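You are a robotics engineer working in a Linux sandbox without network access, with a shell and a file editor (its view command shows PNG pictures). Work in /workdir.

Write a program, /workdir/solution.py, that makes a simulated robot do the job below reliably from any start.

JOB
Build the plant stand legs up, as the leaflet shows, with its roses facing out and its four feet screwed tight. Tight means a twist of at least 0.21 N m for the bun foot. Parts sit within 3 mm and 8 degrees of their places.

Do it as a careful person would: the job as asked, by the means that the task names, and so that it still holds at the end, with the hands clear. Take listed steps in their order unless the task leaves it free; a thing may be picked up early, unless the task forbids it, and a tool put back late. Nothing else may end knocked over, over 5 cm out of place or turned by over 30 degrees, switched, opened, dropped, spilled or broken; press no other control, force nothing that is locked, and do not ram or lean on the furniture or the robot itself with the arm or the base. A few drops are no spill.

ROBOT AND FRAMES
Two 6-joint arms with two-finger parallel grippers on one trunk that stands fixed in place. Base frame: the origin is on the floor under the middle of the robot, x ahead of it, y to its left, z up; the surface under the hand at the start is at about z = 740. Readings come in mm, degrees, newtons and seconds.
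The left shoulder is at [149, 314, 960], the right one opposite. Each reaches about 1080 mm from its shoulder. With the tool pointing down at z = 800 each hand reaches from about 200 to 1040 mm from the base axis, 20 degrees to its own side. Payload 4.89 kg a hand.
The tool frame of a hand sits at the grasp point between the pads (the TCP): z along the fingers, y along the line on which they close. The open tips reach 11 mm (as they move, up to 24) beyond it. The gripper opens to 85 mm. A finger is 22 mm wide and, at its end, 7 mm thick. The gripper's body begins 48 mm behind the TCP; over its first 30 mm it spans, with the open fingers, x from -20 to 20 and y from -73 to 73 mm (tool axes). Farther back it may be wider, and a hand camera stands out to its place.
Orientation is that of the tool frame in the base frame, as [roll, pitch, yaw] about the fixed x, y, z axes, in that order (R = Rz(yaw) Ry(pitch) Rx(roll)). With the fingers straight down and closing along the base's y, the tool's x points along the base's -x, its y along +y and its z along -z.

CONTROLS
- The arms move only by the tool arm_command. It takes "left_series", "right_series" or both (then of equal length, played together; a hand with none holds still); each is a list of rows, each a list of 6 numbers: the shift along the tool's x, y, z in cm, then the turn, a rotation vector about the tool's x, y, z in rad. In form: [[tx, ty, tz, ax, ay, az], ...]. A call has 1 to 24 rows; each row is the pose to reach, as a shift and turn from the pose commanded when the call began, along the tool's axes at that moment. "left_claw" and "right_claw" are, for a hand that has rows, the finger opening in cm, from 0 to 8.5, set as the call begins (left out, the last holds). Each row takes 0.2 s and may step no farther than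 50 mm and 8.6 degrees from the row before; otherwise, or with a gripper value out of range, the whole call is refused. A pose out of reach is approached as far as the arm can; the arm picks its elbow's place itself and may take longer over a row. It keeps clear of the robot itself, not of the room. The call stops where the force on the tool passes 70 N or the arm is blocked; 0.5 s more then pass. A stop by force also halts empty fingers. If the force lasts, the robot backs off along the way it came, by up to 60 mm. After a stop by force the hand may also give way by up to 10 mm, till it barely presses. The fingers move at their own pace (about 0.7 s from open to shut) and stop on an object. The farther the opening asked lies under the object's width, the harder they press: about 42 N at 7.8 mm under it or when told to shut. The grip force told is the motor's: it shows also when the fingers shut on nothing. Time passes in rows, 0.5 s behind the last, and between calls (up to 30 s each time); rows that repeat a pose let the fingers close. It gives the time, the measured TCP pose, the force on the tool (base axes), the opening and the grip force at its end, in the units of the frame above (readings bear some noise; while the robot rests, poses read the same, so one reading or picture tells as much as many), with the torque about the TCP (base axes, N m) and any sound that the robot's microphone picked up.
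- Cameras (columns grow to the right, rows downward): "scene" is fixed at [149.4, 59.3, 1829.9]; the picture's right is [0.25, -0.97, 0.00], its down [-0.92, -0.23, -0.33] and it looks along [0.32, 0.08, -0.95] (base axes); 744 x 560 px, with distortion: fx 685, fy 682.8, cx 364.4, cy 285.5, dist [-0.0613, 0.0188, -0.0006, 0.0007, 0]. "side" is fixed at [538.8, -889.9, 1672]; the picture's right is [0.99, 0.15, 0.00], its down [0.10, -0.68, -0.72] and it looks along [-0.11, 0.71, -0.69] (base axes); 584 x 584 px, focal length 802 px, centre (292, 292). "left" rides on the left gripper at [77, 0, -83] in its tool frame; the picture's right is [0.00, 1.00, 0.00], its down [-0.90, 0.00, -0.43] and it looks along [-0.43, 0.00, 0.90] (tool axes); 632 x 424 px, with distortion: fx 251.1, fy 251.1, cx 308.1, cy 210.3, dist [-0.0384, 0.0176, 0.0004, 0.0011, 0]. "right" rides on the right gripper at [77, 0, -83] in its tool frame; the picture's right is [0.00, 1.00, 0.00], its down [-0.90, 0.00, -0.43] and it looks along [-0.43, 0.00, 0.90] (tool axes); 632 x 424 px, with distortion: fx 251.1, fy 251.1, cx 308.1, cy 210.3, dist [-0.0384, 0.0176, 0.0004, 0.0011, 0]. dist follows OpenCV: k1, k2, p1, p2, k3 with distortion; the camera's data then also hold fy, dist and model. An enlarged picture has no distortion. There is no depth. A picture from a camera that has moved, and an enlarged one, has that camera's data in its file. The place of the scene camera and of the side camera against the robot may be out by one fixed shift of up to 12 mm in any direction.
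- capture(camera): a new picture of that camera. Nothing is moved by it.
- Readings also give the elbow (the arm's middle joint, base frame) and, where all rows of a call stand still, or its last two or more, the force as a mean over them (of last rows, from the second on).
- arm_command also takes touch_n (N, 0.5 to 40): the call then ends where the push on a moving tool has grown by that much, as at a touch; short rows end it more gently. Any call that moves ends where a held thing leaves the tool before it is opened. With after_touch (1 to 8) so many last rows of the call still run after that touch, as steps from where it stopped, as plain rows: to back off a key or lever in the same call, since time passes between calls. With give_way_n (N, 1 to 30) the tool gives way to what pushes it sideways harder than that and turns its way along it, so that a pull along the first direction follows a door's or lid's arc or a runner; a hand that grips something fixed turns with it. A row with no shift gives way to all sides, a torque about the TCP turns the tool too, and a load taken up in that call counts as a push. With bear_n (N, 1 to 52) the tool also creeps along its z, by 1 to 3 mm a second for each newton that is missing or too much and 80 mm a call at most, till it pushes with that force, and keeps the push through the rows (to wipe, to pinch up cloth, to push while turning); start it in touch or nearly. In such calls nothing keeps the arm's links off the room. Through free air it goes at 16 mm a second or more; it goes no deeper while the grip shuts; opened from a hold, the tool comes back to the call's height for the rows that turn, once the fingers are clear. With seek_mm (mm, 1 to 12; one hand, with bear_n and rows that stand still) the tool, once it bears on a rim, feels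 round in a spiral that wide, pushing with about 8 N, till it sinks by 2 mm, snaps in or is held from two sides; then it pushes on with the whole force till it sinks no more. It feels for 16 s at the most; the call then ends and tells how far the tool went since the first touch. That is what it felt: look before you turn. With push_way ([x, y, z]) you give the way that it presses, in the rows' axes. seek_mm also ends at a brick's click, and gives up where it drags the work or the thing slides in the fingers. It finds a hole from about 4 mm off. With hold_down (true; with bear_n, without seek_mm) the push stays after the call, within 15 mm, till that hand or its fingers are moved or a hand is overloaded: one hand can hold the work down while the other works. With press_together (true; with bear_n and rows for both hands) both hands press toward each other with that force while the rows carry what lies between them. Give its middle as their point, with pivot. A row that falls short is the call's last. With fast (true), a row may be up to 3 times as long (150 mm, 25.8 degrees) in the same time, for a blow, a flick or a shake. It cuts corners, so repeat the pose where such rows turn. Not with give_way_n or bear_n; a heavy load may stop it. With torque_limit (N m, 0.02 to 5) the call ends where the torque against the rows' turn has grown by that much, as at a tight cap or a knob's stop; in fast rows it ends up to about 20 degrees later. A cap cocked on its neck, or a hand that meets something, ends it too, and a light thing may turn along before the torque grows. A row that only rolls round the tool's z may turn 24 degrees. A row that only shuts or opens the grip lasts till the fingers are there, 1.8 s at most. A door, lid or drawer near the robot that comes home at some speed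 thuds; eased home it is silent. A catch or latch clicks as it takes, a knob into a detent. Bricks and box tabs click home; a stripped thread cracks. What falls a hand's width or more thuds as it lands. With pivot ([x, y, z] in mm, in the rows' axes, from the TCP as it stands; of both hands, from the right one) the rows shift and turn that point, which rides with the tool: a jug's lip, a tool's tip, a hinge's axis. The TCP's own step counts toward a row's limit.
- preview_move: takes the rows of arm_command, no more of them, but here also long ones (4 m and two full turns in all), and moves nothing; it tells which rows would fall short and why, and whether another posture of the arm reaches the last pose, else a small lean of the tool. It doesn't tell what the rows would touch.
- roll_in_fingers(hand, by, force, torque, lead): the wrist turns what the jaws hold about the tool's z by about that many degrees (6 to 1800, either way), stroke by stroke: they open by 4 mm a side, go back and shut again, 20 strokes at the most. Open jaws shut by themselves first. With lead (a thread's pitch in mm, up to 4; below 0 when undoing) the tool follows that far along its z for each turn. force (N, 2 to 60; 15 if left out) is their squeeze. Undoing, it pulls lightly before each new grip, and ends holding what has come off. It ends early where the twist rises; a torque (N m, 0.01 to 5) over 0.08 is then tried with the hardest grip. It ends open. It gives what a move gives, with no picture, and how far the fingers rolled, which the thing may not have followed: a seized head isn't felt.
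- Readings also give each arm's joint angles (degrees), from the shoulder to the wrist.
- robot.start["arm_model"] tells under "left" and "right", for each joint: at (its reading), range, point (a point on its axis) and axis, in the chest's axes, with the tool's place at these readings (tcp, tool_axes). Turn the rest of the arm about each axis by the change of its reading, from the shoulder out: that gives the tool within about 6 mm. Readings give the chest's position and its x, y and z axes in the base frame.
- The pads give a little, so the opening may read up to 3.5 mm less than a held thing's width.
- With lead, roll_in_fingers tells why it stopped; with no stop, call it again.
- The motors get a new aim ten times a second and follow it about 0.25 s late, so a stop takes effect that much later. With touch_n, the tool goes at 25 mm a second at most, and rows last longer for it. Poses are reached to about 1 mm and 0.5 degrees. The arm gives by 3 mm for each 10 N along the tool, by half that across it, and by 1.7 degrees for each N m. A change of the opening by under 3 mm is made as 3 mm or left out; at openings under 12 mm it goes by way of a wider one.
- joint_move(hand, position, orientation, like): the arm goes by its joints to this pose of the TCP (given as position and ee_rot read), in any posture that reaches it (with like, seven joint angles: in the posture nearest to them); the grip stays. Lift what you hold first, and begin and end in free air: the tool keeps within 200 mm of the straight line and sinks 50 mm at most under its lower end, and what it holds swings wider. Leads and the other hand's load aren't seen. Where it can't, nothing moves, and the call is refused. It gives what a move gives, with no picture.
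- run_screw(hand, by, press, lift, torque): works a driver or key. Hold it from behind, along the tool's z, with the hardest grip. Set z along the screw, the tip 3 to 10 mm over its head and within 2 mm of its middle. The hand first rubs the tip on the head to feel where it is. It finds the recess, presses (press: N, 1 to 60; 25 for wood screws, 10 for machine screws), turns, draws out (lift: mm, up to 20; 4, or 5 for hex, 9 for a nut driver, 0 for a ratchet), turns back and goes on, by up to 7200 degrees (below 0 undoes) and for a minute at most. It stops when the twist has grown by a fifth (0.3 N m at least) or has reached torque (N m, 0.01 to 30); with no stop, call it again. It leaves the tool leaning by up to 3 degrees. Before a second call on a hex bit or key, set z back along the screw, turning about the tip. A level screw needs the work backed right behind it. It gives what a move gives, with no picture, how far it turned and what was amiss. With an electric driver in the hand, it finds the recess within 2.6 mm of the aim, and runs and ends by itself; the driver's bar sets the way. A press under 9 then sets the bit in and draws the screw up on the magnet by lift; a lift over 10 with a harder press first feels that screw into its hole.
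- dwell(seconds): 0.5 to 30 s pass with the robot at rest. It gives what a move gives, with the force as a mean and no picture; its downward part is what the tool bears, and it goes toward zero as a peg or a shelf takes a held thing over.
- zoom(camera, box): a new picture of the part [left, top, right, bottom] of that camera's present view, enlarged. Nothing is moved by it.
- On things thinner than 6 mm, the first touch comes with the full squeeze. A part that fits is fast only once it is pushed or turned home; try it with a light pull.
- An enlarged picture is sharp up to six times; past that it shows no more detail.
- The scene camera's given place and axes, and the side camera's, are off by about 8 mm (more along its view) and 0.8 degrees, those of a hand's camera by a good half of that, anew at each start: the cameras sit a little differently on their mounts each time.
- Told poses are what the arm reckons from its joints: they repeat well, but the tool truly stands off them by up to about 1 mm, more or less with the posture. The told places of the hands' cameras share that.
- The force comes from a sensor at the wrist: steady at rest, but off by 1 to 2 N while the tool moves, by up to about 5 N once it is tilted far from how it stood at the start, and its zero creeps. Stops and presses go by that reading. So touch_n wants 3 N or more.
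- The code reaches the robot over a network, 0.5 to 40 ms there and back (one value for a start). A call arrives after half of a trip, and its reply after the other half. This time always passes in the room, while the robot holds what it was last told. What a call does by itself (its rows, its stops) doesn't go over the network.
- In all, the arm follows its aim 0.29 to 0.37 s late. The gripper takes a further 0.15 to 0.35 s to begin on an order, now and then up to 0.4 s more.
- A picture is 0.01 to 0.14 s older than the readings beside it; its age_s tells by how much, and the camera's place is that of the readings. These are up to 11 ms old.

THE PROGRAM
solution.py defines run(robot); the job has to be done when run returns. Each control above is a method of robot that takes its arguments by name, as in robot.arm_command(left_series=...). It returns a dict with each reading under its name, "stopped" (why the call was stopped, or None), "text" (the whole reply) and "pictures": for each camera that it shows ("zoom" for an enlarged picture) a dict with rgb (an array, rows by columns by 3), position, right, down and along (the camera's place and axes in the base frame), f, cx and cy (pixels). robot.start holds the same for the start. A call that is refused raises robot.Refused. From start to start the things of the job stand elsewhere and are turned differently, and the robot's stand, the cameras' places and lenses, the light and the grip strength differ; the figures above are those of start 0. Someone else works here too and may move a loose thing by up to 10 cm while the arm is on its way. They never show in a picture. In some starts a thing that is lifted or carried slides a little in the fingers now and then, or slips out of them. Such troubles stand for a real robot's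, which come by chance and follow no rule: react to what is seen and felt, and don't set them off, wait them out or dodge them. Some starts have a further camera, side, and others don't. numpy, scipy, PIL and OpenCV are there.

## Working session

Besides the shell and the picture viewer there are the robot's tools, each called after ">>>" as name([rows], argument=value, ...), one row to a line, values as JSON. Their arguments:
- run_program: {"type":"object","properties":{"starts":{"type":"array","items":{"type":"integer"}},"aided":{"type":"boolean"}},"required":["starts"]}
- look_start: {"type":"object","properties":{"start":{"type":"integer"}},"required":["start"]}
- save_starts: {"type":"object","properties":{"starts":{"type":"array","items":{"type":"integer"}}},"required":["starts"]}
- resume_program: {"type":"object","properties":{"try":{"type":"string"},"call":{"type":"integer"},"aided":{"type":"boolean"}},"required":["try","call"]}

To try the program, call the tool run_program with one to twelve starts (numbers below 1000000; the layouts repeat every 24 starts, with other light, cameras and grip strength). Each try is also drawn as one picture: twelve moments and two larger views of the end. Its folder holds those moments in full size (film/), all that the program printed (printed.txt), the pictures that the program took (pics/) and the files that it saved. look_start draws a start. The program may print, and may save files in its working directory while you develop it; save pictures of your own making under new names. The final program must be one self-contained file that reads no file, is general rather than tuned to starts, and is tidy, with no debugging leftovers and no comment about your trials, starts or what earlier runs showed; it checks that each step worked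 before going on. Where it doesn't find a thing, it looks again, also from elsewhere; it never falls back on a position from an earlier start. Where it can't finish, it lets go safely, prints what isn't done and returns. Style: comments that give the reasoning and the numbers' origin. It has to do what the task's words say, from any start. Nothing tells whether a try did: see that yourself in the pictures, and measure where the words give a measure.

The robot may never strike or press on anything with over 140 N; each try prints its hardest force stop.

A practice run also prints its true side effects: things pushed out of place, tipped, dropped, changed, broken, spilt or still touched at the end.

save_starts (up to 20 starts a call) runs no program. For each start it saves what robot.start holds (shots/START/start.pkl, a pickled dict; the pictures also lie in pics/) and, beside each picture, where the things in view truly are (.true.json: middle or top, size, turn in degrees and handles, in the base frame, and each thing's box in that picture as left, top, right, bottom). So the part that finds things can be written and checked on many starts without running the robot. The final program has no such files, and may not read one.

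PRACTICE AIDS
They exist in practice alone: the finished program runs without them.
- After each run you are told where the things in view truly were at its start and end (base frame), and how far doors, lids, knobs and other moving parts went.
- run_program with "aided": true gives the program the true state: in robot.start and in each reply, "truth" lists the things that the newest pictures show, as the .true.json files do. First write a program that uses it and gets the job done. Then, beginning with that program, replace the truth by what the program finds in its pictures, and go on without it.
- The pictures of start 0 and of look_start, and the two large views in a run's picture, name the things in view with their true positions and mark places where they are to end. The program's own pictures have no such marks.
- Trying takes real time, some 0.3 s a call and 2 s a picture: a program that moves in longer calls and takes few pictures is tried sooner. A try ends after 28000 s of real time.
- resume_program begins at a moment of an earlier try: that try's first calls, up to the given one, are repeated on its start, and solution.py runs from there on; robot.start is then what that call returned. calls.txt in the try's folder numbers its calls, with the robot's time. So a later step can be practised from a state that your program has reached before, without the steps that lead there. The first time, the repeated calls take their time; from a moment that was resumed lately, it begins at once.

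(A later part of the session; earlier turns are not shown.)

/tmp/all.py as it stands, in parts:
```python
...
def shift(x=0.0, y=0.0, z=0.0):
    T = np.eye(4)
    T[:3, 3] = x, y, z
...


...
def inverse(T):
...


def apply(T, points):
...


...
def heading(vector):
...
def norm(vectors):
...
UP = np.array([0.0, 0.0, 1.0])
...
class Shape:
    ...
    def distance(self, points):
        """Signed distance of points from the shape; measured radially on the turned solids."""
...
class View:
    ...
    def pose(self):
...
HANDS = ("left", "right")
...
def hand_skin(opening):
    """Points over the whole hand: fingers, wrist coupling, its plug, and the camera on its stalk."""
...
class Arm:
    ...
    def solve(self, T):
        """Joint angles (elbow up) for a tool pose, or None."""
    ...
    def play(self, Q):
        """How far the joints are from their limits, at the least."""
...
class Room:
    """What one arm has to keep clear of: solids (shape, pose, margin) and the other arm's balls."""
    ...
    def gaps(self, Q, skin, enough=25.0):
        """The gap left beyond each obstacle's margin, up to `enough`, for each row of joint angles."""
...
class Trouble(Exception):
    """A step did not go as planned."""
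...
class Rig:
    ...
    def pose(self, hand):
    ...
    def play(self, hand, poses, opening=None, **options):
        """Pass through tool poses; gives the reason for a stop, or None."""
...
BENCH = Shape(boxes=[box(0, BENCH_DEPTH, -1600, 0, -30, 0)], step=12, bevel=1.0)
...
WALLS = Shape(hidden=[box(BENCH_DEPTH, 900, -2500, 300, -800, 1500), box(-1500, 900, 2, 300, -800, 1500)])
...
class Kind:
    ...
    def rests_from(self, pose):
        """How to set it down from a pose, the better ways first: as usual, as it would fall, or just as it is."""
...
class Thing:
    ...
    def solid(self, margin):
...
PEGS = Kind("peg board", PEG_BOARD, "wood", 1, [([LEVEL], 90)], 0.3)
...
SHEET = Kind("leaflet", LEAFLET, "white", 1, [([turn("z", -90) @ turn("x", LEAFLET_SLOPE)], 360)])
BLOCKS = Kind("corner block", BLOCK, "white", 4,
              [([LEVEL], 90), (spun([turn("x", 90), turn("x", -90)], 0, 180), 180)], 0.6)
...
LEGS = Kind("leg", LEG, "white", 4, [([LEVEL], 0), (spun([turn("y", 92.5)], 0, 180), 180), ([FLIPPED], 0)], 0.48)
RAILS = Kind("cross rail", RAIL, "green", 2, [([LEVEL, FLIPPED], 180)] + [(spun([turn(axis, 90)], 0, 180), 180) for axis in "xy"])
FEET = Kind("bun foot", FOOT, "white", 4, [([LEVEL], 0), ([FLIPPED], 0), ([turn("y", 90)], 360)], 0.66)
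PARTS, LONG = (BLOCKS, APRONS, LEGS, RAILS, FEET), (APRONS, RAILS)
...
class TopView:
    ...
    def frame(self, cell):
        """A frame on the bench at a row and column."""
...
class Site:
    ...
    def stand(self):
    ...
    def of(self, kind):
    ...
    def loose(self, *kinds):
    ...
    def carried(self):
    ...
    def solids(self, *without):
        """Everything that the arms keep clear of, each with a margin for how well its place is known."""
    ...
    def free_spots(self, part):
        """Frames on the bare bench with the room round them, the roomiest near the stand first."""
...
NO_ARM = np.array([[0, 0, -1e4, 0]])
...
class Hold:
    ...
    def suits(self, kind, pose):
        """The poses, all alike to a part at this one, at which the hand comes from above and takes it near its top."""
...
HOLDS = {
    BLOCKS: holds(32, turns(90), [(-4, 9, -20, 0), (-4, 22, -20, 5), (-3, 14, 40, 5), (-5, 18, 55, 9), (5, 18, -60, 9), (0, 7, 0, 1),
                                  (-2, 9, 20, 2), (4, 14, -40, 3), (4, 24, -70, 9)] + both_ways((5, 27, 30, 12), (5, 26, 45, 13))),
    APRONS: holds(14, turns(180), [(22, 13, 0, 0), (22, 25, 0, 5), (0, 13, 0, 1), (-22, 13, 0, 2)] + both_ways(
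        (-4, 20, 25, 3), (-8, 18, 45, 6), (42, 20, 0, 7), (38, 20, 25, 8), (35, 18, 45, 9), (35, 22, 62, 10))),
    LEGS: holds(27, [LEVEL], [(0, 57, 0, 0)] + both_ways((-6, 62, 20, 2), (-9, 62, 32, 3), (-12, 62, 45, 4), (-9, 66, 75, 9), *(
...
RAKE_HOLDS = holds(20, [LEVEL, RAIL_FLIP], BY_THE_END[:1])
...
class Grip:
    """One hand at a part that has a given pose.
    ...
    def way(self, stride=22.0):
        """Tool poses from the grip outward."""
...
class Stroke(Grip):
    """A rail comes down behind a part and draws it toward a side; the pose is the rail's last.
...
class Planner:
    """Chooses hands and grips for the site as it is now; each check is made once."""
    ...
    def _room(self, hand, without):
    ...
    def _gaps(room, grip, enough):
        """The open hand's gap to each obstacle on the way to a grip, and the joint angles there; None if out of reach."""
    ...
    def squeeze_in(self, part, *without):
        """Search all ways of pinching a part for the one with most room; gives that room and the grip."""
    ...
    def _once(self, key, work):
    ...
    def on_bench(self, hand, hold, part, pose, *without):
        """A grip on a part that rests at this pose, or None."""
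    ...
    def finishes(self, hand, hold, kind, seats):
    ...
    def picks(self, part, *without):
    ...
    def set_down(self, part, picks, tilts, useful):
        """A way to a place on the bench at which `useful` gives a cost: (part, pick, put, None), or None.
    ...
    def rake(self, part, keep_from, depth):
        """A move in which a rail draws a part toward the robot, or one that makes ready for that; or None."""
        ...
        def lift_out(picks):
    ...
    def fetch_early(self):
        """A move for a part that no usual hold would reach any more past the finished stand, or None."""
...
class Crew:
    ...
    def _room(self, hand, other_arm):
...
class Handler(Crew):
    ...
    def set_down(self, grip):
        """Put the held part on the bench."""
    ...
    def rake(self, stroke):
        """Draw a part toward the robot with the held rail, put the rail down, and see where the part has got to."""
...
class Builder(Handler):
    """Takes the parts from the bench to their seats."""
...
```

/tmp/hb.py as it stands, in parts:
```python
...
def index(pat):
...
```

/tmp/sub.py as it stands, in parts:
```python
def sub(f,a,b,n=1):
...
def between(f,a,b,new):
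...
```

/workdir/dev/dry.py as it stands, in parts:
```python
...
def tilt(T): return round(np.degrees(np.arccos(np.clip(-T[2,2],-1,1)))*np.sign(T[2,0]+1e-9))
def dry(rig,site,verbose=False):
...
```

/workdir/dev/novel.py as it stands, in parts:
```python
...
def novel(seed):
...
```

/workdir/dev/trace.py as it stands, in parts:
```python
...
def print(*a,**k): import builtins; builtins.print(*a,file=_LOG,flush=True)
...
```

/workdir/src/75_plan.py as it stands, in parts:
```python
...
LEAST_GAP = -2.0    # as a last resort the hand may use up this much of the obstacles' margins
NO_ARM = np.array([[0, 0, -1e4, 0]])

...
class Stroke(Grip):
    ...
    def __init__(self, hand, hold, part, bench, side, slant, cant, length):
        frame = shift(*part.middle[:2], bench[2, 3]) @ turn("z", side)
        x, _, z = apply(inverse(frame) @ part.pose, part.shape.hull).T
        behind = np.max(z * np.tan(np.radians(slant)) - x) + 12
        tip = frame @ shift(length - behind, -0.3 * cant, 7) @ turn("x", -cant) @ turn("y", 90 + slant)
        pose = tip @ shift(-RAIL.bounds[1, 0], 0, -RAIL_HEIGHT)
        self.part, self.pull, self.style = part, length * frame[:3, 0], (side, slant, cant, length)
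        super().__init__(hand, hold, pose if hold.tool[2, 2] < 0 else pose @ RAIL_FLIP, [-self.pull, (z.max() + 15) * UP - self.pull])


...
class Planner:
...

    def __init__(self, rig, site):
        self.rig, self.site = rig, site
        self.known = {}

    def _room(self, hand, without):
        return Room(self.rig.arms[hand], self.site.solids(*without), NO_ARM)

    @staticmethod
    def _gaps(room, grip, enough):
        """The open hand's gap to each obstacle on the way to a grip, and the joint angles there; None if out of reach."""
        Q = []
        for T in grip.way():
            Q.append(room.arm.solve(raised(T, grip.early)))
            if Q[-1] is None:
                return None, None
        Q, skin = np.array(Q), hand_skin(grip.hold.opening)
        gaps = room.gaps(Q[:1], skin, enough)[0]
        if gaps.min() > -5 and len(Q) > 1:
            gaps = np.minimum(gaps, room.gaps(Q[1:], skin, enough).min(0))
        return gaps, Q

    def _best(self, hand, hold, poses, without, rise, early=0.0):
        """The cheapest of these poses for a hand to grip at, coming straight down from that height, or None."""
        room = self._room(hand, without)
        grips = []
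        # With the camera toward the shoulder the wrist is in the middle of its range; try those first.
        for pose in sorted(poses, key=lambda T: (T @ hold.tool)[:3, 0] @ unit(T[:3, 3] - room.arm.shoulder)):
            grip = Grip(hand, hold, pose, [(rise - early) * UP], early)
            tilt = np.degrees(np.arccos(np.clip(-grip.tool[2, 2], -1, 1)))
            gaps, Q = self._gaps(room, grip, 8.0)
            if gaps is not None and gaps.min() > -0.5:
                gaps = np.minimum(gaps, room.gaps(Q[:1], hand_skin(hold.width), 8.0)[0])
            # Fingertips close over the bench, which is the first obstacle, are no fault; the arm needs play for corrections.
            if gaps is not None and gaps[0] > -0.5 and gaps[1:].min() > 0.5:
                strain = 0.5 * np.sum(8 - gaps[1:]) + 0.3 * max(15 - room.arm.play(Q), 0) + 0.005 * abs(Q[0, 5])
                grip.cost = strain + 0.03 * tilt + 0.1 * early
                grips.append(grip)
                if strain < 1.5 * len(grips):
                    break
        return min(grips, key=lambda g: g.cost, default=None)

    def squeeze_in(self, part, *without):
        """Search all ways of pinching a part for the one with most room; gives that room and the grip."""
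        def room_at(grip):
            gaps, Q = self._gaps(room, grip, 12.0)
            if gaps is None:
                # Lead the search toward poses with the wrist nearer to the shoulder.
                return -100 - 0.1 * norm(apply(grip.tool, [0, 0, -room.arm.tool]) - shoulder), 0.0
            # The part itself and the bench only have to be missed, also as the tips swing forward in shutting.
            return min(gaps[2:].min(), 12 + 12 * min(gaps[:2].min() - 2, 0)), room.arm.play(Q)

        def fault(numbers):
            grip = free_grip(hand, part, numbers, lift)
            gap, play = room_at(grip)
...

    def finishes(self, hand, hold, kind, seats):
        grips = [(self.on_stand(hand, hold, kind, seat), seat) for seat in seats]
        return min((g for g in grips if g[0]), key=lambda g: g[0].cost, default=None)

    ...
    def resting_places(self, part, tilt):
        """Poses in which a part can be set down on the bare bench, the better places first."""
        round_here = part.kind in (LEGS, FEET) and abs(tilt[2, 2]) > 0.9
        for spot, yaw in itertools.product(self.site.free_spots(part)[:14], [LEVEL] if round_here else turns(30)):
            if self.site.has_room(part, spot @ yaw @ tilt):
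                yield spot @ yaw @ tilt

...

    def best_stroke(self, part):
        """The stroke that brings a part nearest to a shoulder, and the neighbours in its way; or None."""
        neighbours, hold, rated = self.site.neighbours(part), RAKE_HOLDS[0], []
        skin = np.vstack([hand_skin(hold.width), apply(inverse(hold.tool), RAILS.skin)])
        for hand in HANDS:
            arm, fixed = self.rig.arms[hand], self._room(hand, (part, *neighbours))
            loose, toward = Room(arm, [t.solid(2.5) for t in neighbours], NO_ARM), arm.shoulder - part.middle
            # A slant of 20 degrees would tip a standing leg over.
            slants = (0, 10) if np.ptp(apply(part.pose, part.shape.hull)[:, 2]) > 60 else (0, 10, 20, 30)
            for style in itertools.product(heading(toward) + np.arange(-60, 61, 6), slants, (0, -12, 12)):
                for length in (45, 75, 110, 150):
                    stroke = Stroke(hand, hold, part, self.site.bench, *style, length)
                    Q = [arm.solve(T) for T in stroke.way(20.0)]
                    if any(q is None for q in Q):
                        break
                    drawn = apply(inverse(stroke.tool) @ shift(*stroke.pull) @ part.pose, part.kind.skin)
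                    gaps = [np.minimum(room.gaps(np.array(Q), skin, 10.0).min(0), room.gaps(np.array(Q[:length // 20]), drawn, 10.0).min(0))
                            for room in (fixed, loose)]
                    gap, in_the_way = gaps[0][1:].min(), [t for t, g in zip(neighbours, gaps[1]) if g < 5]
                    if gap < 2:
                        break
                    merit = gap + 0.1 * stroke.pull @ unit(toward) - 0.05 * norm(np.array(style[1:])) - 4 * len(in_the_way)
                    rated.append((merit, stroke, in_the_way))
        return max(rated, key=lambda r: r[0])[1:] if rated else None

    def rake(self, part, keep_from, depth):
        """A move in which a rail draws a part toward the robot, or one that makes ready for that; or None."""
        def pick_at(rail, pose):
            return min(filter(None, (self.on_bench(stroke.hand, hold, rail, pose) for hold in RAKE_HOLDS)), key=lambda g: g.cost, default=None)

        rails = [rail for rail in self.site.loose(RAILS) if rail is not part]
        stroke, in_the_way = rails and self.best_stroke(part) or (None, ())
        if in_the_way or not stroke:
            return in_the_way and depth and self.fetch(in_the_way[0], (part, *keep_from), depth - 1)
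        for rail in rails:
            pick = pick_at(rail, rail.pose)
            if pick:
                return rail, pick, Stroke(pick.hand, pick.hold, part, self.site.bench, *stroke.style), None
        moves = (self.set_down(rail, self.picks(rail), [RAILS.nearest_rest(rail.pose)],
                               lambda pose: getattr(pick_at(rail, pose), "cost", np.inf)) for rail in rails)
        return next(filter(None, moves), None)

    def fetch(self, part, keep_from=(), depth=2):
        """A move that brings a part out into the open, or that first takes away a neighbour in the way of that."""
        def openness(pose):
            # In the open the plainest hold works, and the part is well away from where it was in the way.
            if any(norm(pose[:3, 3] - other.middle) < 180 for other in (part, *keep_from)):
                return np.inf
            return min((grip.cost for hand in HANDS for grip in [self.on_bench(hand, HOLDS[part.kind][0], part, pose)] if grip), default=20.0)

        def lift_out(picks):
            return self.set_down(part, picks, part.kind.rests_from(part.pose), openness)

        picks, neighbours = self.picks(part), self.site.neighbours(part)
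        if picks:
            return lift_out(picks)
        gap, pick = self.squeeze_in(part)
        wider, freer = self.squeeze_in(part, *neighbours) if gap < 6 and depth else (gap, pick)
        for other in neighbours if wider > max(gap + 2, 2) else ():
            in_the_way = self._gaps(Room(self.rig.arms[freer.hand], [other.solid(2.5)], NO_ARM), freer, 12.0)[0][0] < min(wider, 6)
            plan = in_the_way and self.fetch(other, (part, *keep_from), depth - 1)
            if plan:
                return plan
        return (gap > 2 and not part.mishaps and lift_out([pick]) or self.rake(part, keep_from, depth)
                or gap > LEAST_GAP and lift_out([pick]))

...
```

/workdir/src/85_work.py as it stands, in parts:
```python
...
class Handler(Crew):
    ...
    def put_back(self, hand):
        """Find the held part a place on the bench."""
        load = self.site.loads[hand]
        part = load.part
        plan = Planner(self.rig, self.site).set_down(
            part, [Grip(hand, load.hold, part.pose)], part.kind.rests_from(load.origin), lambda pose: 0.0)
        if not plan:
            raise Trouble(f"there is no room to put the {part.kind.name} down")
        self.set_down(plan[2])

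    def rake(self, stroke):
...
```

```bash
cd /workdir && cat > /tmp/dbg1.py <<'E'
import sys; sys.path.insert(0,'/workdir/dev')
import novel as NV; from novel import *; from plan_pic import plan_pic
def describe(site,plan):
    if not plan: return 'None'
    part,pick,put,seat=plan; B=inverse(site.bench)
    s='%s %s %s tilt %d %s'%(part.kind.name,apply(B,part.middle)[:2].round(),pick.hand,dry.tilt(pick.tool),'T'*(pick.hold not in HOLDS[part.kind]))
    if isinstance(put,Stroke): return s+' RAKE %s %s style %s'%(put.part.kind.name,apply(B,put.part.middle)[:2].round(),np.round(np.array(put.style)-[heading(site.bench[:3,0]),0,0,0]))
    return s+(' -> seat' if seat is not None else ' -> %s'%apply(B,put.pose[:3,3])[:2].round())
def names(site,*without):
    out=['bench','walls','beyond','trunk']+[t.kind.name for t in site.things if t not in without and t not in site.carried()]
    return out+['clutter']*len(site.clutter)+['self','other']
def tight(P,part,g,*without):
    room=Room(P.rig.arms[g.hand],P.site.solids(part,*without),NO_ARM); gaps,Q=P._gaps(room,g,12.)
    if gaps is None: return 'out of reach'
    T=inverse(P.site.bench)@g.tool
    return str([(n,round(x,1)) for n,x in zip(names(P.site,part,*without),gaps.tolist()) if x<8])+' z %s x %s play %.0f'%(T[:3,2].round(2),T[:3,0].round(2),room.arm.play(Q))
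if __name__=='__main__':
  for n in map(int,sys.argv[1:]):
    rig,site=novel(n); print('==',n)
    for k in range(6):
        P=Planner(rig,site); plan=P.fetch_early(); print(describe(site,plan))
        if not plan: break
        part,pick,put,seat=plan
        if isinstance(put,Stroke): put.part.pose=shift(*put.pull*(1-12/norm(put.pull)))@put.part.pose
        else: part.pose=put.pose
    P=Planner(rig,site)
    for p in site.loose(*PARTS):
        if apply(inverse(site.bench),p.middle)[0]>330 and p.kind not in LONG and not P.picks(p):
            gap,g=P.squeeze_in(p); print('  stuck',p.kind.name,apply(inverse(site.bench),p.middle)[:2].round(),round(gap,1),g and tight(P,p,g))
E
export OMP_NUM_THREADS=1; (timeout 550 python3 /tmp/dbg1.py 31 54 57 > /tmp/a.txt 2>&1 &  timeout 550 python3 /tmp/dbg1.py 102 107 6 > /tmp/b.txt 2>&1; wait); cat /tmp/a.txt /tmp/b.txt
```

```text
== 31
cross rail [ 154. -790.] right tilt 0  -> [ 190. -825.]
cross rail [ 190. -825.] right tilt 45  RAKE corner block [ 459. -146.] style [200.   0.   0.  75.]
None
  stuck corner block [ 400. -168.] -5.2 [('leaflet', -5.2)] z [-0.06  0.2  -0.98] x [-0.28  0.94  0.21] play 2
== 54
cross rail [ 281. -793.] right tilt 0  -> [ 250. -825.]
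cross rail [ 250. -825.] right tilt 45  RAKE bun foot [ 439. -163.] style [-167.    0.    0.   45.]
None
  stuck bun foot [ 407. -171.] -6.0 [('bench', 0.5), ('top', -5.8), ('leaflet', -6.0)] z [ 0.34  0.01 -0.94] x [0.94 0.01 0.34] play 20
== 57
corner block [386. -83.] right tilt -30  -> [ 445. -780.]
cross rail [ 206. -768.] right tilt 0  -> [ 100. -750.]
cross rail [ 100. -750.] right tilt 45  RAKE bun foot [ 411. -152.] style [-131.    0.    0.   45.]
bun foot [ 389. -177.] right tilt 23 T -> [ 340. -360.]
cross rail [ 100. -750.] right tilt 45  RAKE bun foot [ 482. -145.] style [-158.   10.    0.  110.]
bun foot [ 391. -181.] right tilt 23 T -> [ 220. -780.]
== 102
leg [ 425. -112.] right tilt -36 T -> [ 370. -825.]
cross rail [ 198. -778.] right tilt 0  -> [ 220. -795.]
cross rail [ 220. -795.] right tilt 45  RAKE bun foot [ 413. -155.] style [-140.    0.    0.   45.]
None
  stuck bun foot [ 388. -176.] -3.1 [('bench', 5.5), ('top', -3.1), ('leaflet', -3.1), ('leg', -0.5)] z [ 0.38  0.03 -0.93] x [-0.92 -0.07 -0.38] play 10
== 107
corner block [ 419. -143.] right tilt -35 T -> [ 475. -705.]
cross rail [ 295. -777.] right tilt 0  -> [ 100. -705.]
cross rail [ 100. -705.] right tilt 45  RAKE bun foot [ 495. -149.] style [187.  10.   0. 110.]
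bun foot [397. -94.] right tilt 27 T -> [ 280. -810.]
corner block [173. -57.] right tilt -38 T -> [ 385. -810.]
None
  stuck bun foot [ 398. -161.] -10.8 [('bench', 3.7), ('leaflet', -10.8), ('peg board', 5.1)] z [-0.07  0.23 -0.97] x [-0.29  0.93  0.24] play 0
== 6
leg [273. -30.] right tilt -32  -> [ 115. -510.]
corner block [176. -76.] right tilt -10 T -> [ 340. -855.]
cross rail [ 231. -729.] right tilt 45  RAKE bun foot [ 464. -157.] style [-160.   10.    0.   75.]
cross rail [ 231. -729.] right tilt 45  RAKE bun foot [ 405. -179.] style [-128.    0.    0.   45.]
bun foot [ 384. -204.] right tilt -20  -> [ 115. -885.]
None
  stuck bun foot [345. -22.] -38.8 [('bench', -2.1), ('top', -36.2), ('leaflet', -6.4), ('peg board', -3.0), ('leg', -38.8)] z [ 0.13  0.85 -0.51] x [0.08 0.51 0.86] play 0
```

```bash
cd /workdir && cat > /tmp/map.py <<'E'
import sys; sys.path.insert(0,'/workdir/dev'); sys.path.insert(0,'/tmp')
from dbg1 import *
n=int(sys.argv[1]); rig,site=novel(n)
foot=site.loose(FEET)[0]; site.things=[t for t in site.things if t.kind not in (BLOCKS,LEGS,FEET)]+[foot]
B=inverse(site.bench); print(n,'pegs',(B@site.of(PEGS)[0].pose)[:2,3].round(),'sheet corner',apply(B@site.of(SHEET)[0].pose,[[-210,0,0],[210,0,0]]).round().tolist(),'top',(B@site.stand.pose)[:2,3].round())
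ys=range(-25,-201,-25); print('    ',*['%5d'%y for y in ys])
for x in range(470,289,-20):
    row=[]
    for y in ys:
        foot.pose=site.bench@shift(x,y,0); P=Planner(rig,site)
        pts=apply(foot.pose,FEET.skin)
        if any(s.distance(apply(inverse(U),pts)).min()<0 for s,U,_ in site.solids(foot) if s is not BENCH and s is not WALLS): row.append('    #'); continue
        if any(P.on_bench('right',h,foot,foot.pose) for h in HOLDS[FEET]): row.append('   ok')
        else: row.append('%5.0f'%max(P.squeeze_in(foot)[0],-99))
    print(x,'',*row,flush=True)
E
export OMP_NUM_THREADS=1; (timeout 560 python3 /tmp/map.py 102 > /tmp/a.txt 2>&1 &  timeout 560 python3 /tmp/map.py 31 > /tmp/b.txt 2>&1; wait); cat /tmp/a.txt /tmp/b.txt
```

```text
102 pegs [ 295. -195.] sheet corner [[383.0, -204.0, 0.0], [387.0, -624.0, 0.0]] top [ 230. -416.]
       -25   -50   -75  -100  -125  -150  -175  -200
470    -99   -99   -99   -45   -22   -28   -35     #
450    -99   -99   -99   -21   -18   -19   -26     #
430    -99   -99   -23   -19   -11   -13   -11     #
410    -99   -99   -21   -14    -2    -6   -10     #
390    -99   -22   -18    -5     4     2    -2     #
370    -99   -21   -15     4    ok     3     5     5
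350    -24   -15   -12    12     #     #     #     #
330    -15   -12    -3    12     #     #     #     #
310    -12    -4     6    ok     #     #     #     #
290     -7     4    12    ok     #     #     #     #
31 pegs [ 292. -193.] sheet corner [[392.0, -203.0, -0.0], [393.0, -623.0, -0.0]] top [ 223. -394.]
       -25   -50   -75  -100  -125  -150  -175  -200
470    -99   -99   -10    -1   -12   -16   -30     #
450    -99   -14    -1     5    -5    -6   -10     #
430    -22    -5     6    12     6     2   -11     #
410    -13     1    12    ok    ok    ok    -5     #
390     -7     6    12    ok    ok    ok    ok     #
370     -3    12    ok    ok    ok    12    10    ok
350     -0    ok    ok    ok     #     #     #     #
330      3    ok    ok    ok     #     #     #     #
310      7    ok    ok    ok     #     #     #     #
290     ok    ok    ok    ok     #     #     #     #
```

```bash
cd /workdir && cat > /tmp/dbg2.py <<'E'
import sys; sys.path.insert(0,'/workdir/dev'); sys.path.insert(0,'/tmp')
from dbg1 import *
nm=Planner.next_move
def next_move(s,*a):
    t=time.time(); p=nm(s,*a); print('  ',describe(s.site,p),'%.0fs'%(time.time()-t),flush=True); return p
Planner.next_move=next_move
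def pr(*a): sys.stdout.write('   ! '+str(a[0])+'\n')
b_=Builder.build
def build(s):
    G['print']=lambda *a: sys.stdout.write('    '+' '.join(map(str,a))+'\n'); rec=s.recover; cnt=[0]
    def recover(tr):
        cnt[0]+=1
        if cnt[0]>3: raise KeyboardInterrupt
        rec(tr)
    s.recover=recover; b_(s)
Builder.build=build
if __name__=='__main__':
    for n in map(int,sys.argv[1:]): sys.stdout.write(NV.one(n)+'\n')
E
export OMP_NUM_THREADS=1; (timeout 560 python3 /tmp/dbg2.py 22 47 > /tmp/a.txt 2>&1 &  timeout 560 python3 /tmp/dbg2.py 73 > /tmp/b.txt 2>&1; wait); cat /tmp/a.txt /tmp/b.txt
```

```text
   cross rail [ 241. -726.] left tilt 45  RAKE bun foot [ 453. -167.] style [-167.    0.    0.   45.] 34s
    there is no room to put the cross rail down
    there is no room to put the cross rail down
    there is no room to put the cross rail down
    there is no room to put the cross rail down
22 robot [-445. -595.] -0 picks 1 gap 99 T=43 LEFT corner block[[43.0, -194.0], [178.0, -160.0], [84.0, -171.0], [68.0, -104.0]] | 
   cross rail [ 252. -715.] right tilt 45  RAKE bun foot [ 475. -156.] style [193.   0.   0.  75.] 24s
    there is no room to put the cross rail down
    there is no room to put the cross rail down
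    there is no room to put the cross rail down
    there is no room to put the cross rail down
47 robot [-597. -591.] 45 picks 1 gap 99 T=32 LEFT corner block[[152.0, -197.0], [95.0, -356.0], [94.0, -105.0], [131.0, -408.0]] | 
   corner block [ 416. -156.] left tilt 8 T -> [ 145. -870.] 15s
   corner block [  44. -339.] left tilt 20  -> seat 4s
   corner block [  46. -212.] left tilt 20  -> seat 2s
   corner block [ 145. -870.] left tilt 20  -> seat 1s
   None 5s
    no hand can get at a corner block
   None 5s
    no hand can get at a corner block
   None 5s
    no hand can get at a corner block
   None 5s
    no hand can get at a corner block
73 robot [-497. -597.] -0 picks 4 gap 99 T=50 LEFT corner block[[99.0, -134.0]] | 
```

```bash
cd /workdir && cat > /tmp/dbg3.py <<'E'
import sys; sys.path.insert(0,'/workdir/dev'); sys.path.insert(0,'/tmp')
from dbg1 import *
nm=Planner.next_move
def next_move(s,parts,seats,busy):
    p=nm(s,parts,seats,busy)
    if not p:
        w=lambda *a: sys.stdout.write(' '.join(map(str,a))+'\n'); part=parts[0]; B=inverse(s.site.bench)
        w('picks',[(g.hand,dry.tilt(g.tool),HOLDS[part.kind].index(g.hold)) for g in s.picks(part)])
        w('finishes',[(h,i) for h in HANDS for i,hold in enumerate(HOLDS[part.kind]) if s.finishes(h,hold,part.kind,seats)])
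        w('spots',[(B@T)[:2,3].round().tolist() for T in s.site.free_spots(part)])
        gap,g=s.squeeze_in(part); w(gap,tight(s,part,g))
        raise KeyboardInterrupt
    return p
Planner.next_move=next_move
for n in map(int,sys.argv[1:]): sys.stdout.write(NV.one(n)+'\n')
E
export OMP_NUM_THREADS=1; timeout 560 python3 /tmp/dbg3.py 73
```

```text
picks [('left', 70, 32)]
finishes [('left', 0), ('left', 2), ('left', 3), ('left', 4), ('left', 6), ('left', 7), ('left', 11), ('left', 15), ('left', 28), ('left', 38), ('left', 39), ('left', 40), ('left', 42), ('left', 43), ('left', 47), ('right', 1), ('right', 2), ('right', 5), ('right', 6), ('right', 39), ('right', 41), ('right', 42)]
spots [[415.0, -735.0], [490.0, -120.0], [475.0, -735.0], [415.0, -795.0], [475.0, -795.0], [130.0, -90.0], [520.0, -765.0], [145.0, -870.0], [520.0, -75.0], [430.0, -135.0], [520.0, -705.0], [205.0, -855.0], [520.0, -825.0], [535.0, -150.0], [85.0, -375.0], [370.0, -840.0], [85.0, -315.0], [145.0, -270.0], [445.0, -690.0], [100.0, -840.0], [85.0, -135.0], [190.0, -105.0], [445.0, -840.0], [280.0, -90.0], [340.0, -90.0], [370.0, -705.0], [340.0, -900.0], [100.0, -510.0], [85.0, -60.0], [205.0, -285.0], [160.0, -45.0], [100.0, -900.0], [370.0, -765.0], [70.0, -555.0], [475.0, -45.0], [400.0, -180.0], [55.0, -615.0], [55.0, -195.0], [460.0, -180.0], [70.0, -675.0], [250.0, -825.0], [55.0, -765.0], [340.0, -960.0], [220.0, -915.0], [55.0, -870.0]]
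12.0 [] z [-0.02  0.17 -0.98] x [ 0.1  -0.98 -0.17] play 41
73 robot [-497. -597.] -0 picks 4 gap 99 T=46 LEFT corner block[[99.0, -134.0]] | 
```

```bash
cd /workdir && cat /tmp/sub.py | head -20 && cat > /tmp/e1.py <<'E'
import sys; sys.path.insert(0,'/tmp')
from sub import *
between('75_plan','    def best_stroke(self, part):','    def rake(self, part, keep_from, depth):','''    @staticmethod
    def _ease(room, part, offset):
        """How well a usual hold gets at a part that is shifted so: the room that it leaves, and nearness to the shoulder."""
        tools = (shift(*offset) @ T @ hold.tool for hold in HOLDS[part.kind] for T in hold.suits(part.kind, part.pose)[::2])
        Q, best = [q for q in map(room.arm.solve, tools) if q is not None], -40.0
        if Q:
            gaps = room.gaps(np.array(Q), hand_skin(HOLDS[part.kind][0].opening), 12.0)
            best = gaps[gaps[:, 0] > -0.5, 1:].min(1).max(initial=best)
        return best - 0.08 * norm(part.middle + offset - room.arm.shoulder)

    def best_stroke(self, part):
        """The stroke after which a part is most easily gripped, and the neighbours in its way; or None."""
        neighbours, hold, rated = self.site.neighbours(part), RAKE_HOLDS[0], []
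        skin = np.vstack([hand_skin(hold.width), apply(inverse(hold.tool), RAILS.skin)])
        rooms = {hand: self._room(hand, (part, *neighbours)) for hand in HANDS}
        # A stroke has to gain something, or the part would be pushed to and fro.
        least = max(self._ease(room, part, 0 * UP) for room in rooms.values()) + 2
        # A slant of 20 degrees would tip a standing leg over.
        slants = (0, 10) if np.ptp(apply(part.pose, part.shape.hull)[:, 2]) > 60 else (0, 10, 20, 30)
        for hand, fixed in rooms.items():
            loose = Room(fixed.arm, [t.solid(2.5) for t in neighbours], NO_ARM)
            for style in itertools.product(heading(fixed.arm.shoulder - part.middle) + np.arange(-96, 97, 6), slants, (0, -12, 12)):
                for length in (35, 50, 65, 85, 110, 150):
                    stroke = Stroke(hand, hold, part, self.site.bench, *style, length)
                    Q = [fixed.arm.solve(T) for T in stroke.way(20.0)]
                    if any(q is None for q in Q):
                        break
                    drawn = apply(inverse(stroke.tool) @ shift(*stroke.draw) @ part.pose, part.kind.skin)
                    gaps = [np.minimum(room.gaps(np.array(Q), skin, 10.0).min(0), room.gaps(np.array(Q[:length // 20]), drawn, 10.0).min(0))
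                            for room in (fixed, loose)]
                    gap, in_the_way = gaps[0][1:].min(), [t for t, g in zip(neighbours, gaps[1]) if g < 5]
                    if gap < 2:
                        break
                    ease = self._once((hand, part, style[0], length), lambda: self._ease(fixed, part, stroke.draw))
                    if ease > least:
                        rated.append((ease + gap - 0.05 * norm(np.array(style[1:])) - 4 * len(in_the_way), stroke, in_the_way))
        return max(rated, key=lambda r: r[0])[1:] if rated else None

''')
sub('75_plan','''        behind = np.max(z * np.tan(np.radians(slant)) - x) + 12
''','''        behind = np.max(z * np.tan(np.radians(slant)) - x) + RUN_UP
''')
sub('75_plan','''        self.part, self.pull, self.style = part, length * frame[:3, 0], (side, slant, cant, length)
''','''        self.part, self.style = part, (side, slant, cant, length)
        self.pull, self.draw = length * frame[:3, 0], (length - RUN_UP) * frame[:3, 0]
''')
sub('75_plan','''NO_ARM = ''','''RUN_UP = 12.0       # a rake comes down this far behind its part
NO_ARM = ''')
sub('75_plan','''        if picks:
            return lift_out(picks)
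        gap, pick = self.squeeze_in(part)
''','''        plan = lift_out(picks)
        if plan:
            return plan
        gap, pick = self.squeeze_in(part)
''')
sub('75_plan','self.site.free_spots(part)[:14]','self.site.free_spots(part)[:24]')
sub('85_work','''        """Find the held part a place on the bench."""
        load = self.site.loads[hand]
        part = load.part
        plan = Planner(self.rig, self.site).set_down(
            part, [Grip(hand, load.hold, part.pose)], part.kind.rests_from(load.origin), lambda pose: 0.0)
        if not plan:
            raise Trouble(f"there is no room to put the {part.kind.name} down")
        self.set_down(plan[2])
''','''        """Find the held part a roomy place on the bench, or else take it back to where it came from."""
        load, planner = self.site.loads[hand], Planner(self.rig, self.site)
        part = load.part
        plan = planner.set_down(part, [Grip(hand, load.hold, part.pose)], part.kind.rests_from(load.origin), lambda pose: 0.0)
        put = plan[2] if plan else planner.on_bench(hand, load.hold, part, load.origin)
        if not put:
            raise Trouble(f"there is no room to put the {part.kind.name} down")
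        self.set_down(put)
''')
E
python3 /tmp/e1.py; export OMP_NUM_THREADS=1; (timeout 570 python3 /tmp/dbg1.py 31 54 57 > /tmp/a.txt 2>&1 &  timeout 570 python3 /tmp/dbg1.py 102 107 6 > /tmp/b.txt 2>&1; wait); cat /tmp/a.txt /tmp/b.txt
```

```text
def sub(f,a,b,n=1):
    f='/workdir/src/'+f.replace('.py','')+'.py' if '/' not in f else f
    s=open(f).read(); assert a in s,(f,a); open(f,'w').write(s.replace(a,b) if n==0 else s.replace(a,b,n))
def between(f,a,b,new):
    f='/workdir/src/'+f.replace('.py','')+'.py' if '/' not in f else f
    s=open(f).read(); i=s.index(a); j=s.index(b,i+1) if b else len(s); open(f,'w').write(s[:i]+new+s[j:])
== 31
cross rail [ 154. -790.] right tilt 0  -> [ 190. -825.]
cross rail [ 190. -825.] right tilt 45  RAKE corner block [ 459. -146.] style [182.  10.   0.  65.]
corner block [ 406. -149.] right tilt -20  -> [ 400. -720.]
None
== 54
cross rail [ 281. -793.] right tilt 0  -> [ 250. -825.]
cross rail [ 250. -825.] right tilt 45  RAKE bun foot [ 439. -163.] style [-191.   10.    0.   65.]
bun foot [ 387. -153.] right tilt 20  -> [ 430. -810.]
None
== 57
corner block [386. -83.] right tilt -30  -> [ 445. -780.]
cross rail [ 206. -768.] right tilt 0  -> [ 100. -750.]
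cross rail [ 100. -750.] right tilt 45  RAKE bun foot [ 411. -152.] style [-155.    0.    0.   35.]
bun foot [ 390. -162.] right tilt -20  -> [ 340. -360.]
cross rail [ 100. -750.] right tilt 45  RAKE bun foot [ 482. -145.] style [-188.   10.   12.  110.]
None
== 102
leg [ 425. -112.] right tilt -36 T -> [ 370. -825.]
cross rail [ 198. -778.] right tilt 0  -> [ 220. -795.]
cross rail [ 220. -795.] right tilt 45  RAKE bun foot [ 413. -155.] style [-164.    0.    0.   35.]
leg [339. -95.] right tilt -32  -> [ 415. -705.]
bun foot [ 391. -161.] right tilt -21 T -> [ 100. -135.]
None
== 107
corner block [ 419. -143.] right tilt -35 T -> [ 475. -705.]
cross rail [ 295. -777.] right tilt 0  -> [ 100. -705.]
cross rail [ 100. -705.] right tilt 45  RAKE bun foot [ 495. -149.] style [175.  20.   0. 110.]
bun foot [397. -94.] right tilt 26 T -> [ 280. -810.]
corner block [173. -57.] right tilt -38 T -> [ 385. -810.]
None
== 6
leg [273. -30.] right tilt -32  -> [ 115. -510.]
corner block [176. -76.] right tilt -10 T -> [ 340. -855.]
cross rail [ 231. -729.] right tilt 45  RAKE bun foot [ 464. -157.] style [-172.   10.    0.   85.]
bun foot [ 392. -167.] right tilt -20  -> [ 415. -705.]
None
  stuck bun foot [345. -22.] -38.8 [('bench', -2.1), ('top', -36.2), ('leaflet', -6.4), ('peg board', -3.0), ('leg', -38.8)] z [ 0.13  0.85 -0.51] x [0.08 0.51 0.86] play 0
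```

```bash
cd /workdir && export OMP_NUM_THREADS=1; timeout 575 python3 dev/novel.py -l 22 47 73 31 54 57 102 107; cat dev/helper.py | head -40
```

```text
47 robot [-597. -591.] 45 picks 20 gap 99 T=57  | RAKE
22 robot [-445. -595.] -0 picks 24 gap 99 T=92  | RAKE
73 robot [-497. -597.] -0 picks 22 gap 99 T=54  | 
31 robot [-596. -592.] 45 picks 21 gap 99 T=88  | RAKE
54 robot [-546. -644.] 45 picks 23 gap 61 T=101  | RAKE
57 robot [-591. -654.] 45 picks 24 gap 75 T=105  | RAKE
102 robot [-544. -694.] 45 picks 25 gap 52 T=137  | RAKE
107 robot [-597. -591.] 45 picks 24 gap 99 T=148  | RAKE
"""helper.py layouts  the first part that is picked is moved by 95 mm; can it still be got at?"""
import sys; sys.path.insert(0,'/workdir/dev')
import dry
G=dry.source.__globals__; globals().update({k:v for k,v in G.items() if not k.startswith('__')})
AT={0:(67,-78),2:(413,-171),7:(443,-67),9:(240,-783),10:(379,-716),13:(437,-115),15:(445,-146),17:(427,-69),23:(466,-169)}
def one(a):
    s,ang=a; rig,site=dry.site_for(s); U=inverse(site.bench); t=time.time()
    part=min(site.loose(*PARTS),key=lambda p:norm(apply(U,p.middle)[:2]-AT[s]))
    part.pose=shift(*site.bench[:3,:3]@(95*np.array([np.cos(np.radians(ang)),np.sin(np.radians(ang)),0])))@part.pose
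    p=apply(part.pose,part.kind.skin)
    if min(sh.distance(apply(inverse(T),p)).min() for sh,T,_ in site.solids(part) if sh is not BENCH)<12 or apply(U,p)[:,0].min()<5: return None
    out=[part.kind.name,str(apply(U,part.middle)[:2].round())]
    for k in range(7):
        P=Planner(rig,site)
        if P.picks(part): out.append('ok'); break
        plan=P.fetch(part)
        if not plan: out.append('FAIL gap %.1f'%P.squeeze_in(part)[0]); break
        q,pick,put,seat=plan
        out.append('%s%s%s%d'%(q.kind.name.split()[-1],'T'*(pick.hold not in HOLDS[q.kind]),pick.hand[0],dry.tilt(pick.tool)))
        if isinstance(put,Stroke): out.append('RAKE%s'%np.round(put.style).tolist()); put.part.pose=shift(*put.pull*(1-12/norm(put.pull)))@put.part.pose
        else: q.pose=put.pose
        out.append(str(apply(U,part.middle)[:2].round()))
    else: out.append('LOOP')
    return '%d/%d '%a+' '.join(out)+' T=%.0f'%(time.time()-t)
if __name__=='__main__':
    import multiprocessing as mp
    with mp.Pool(2) as p:
        for l in p.imap(one,[(int(s),a) for s in sys.argv[1:] for a in (-45,0,45,90)]):
            if l: print(l,flush=True)
```

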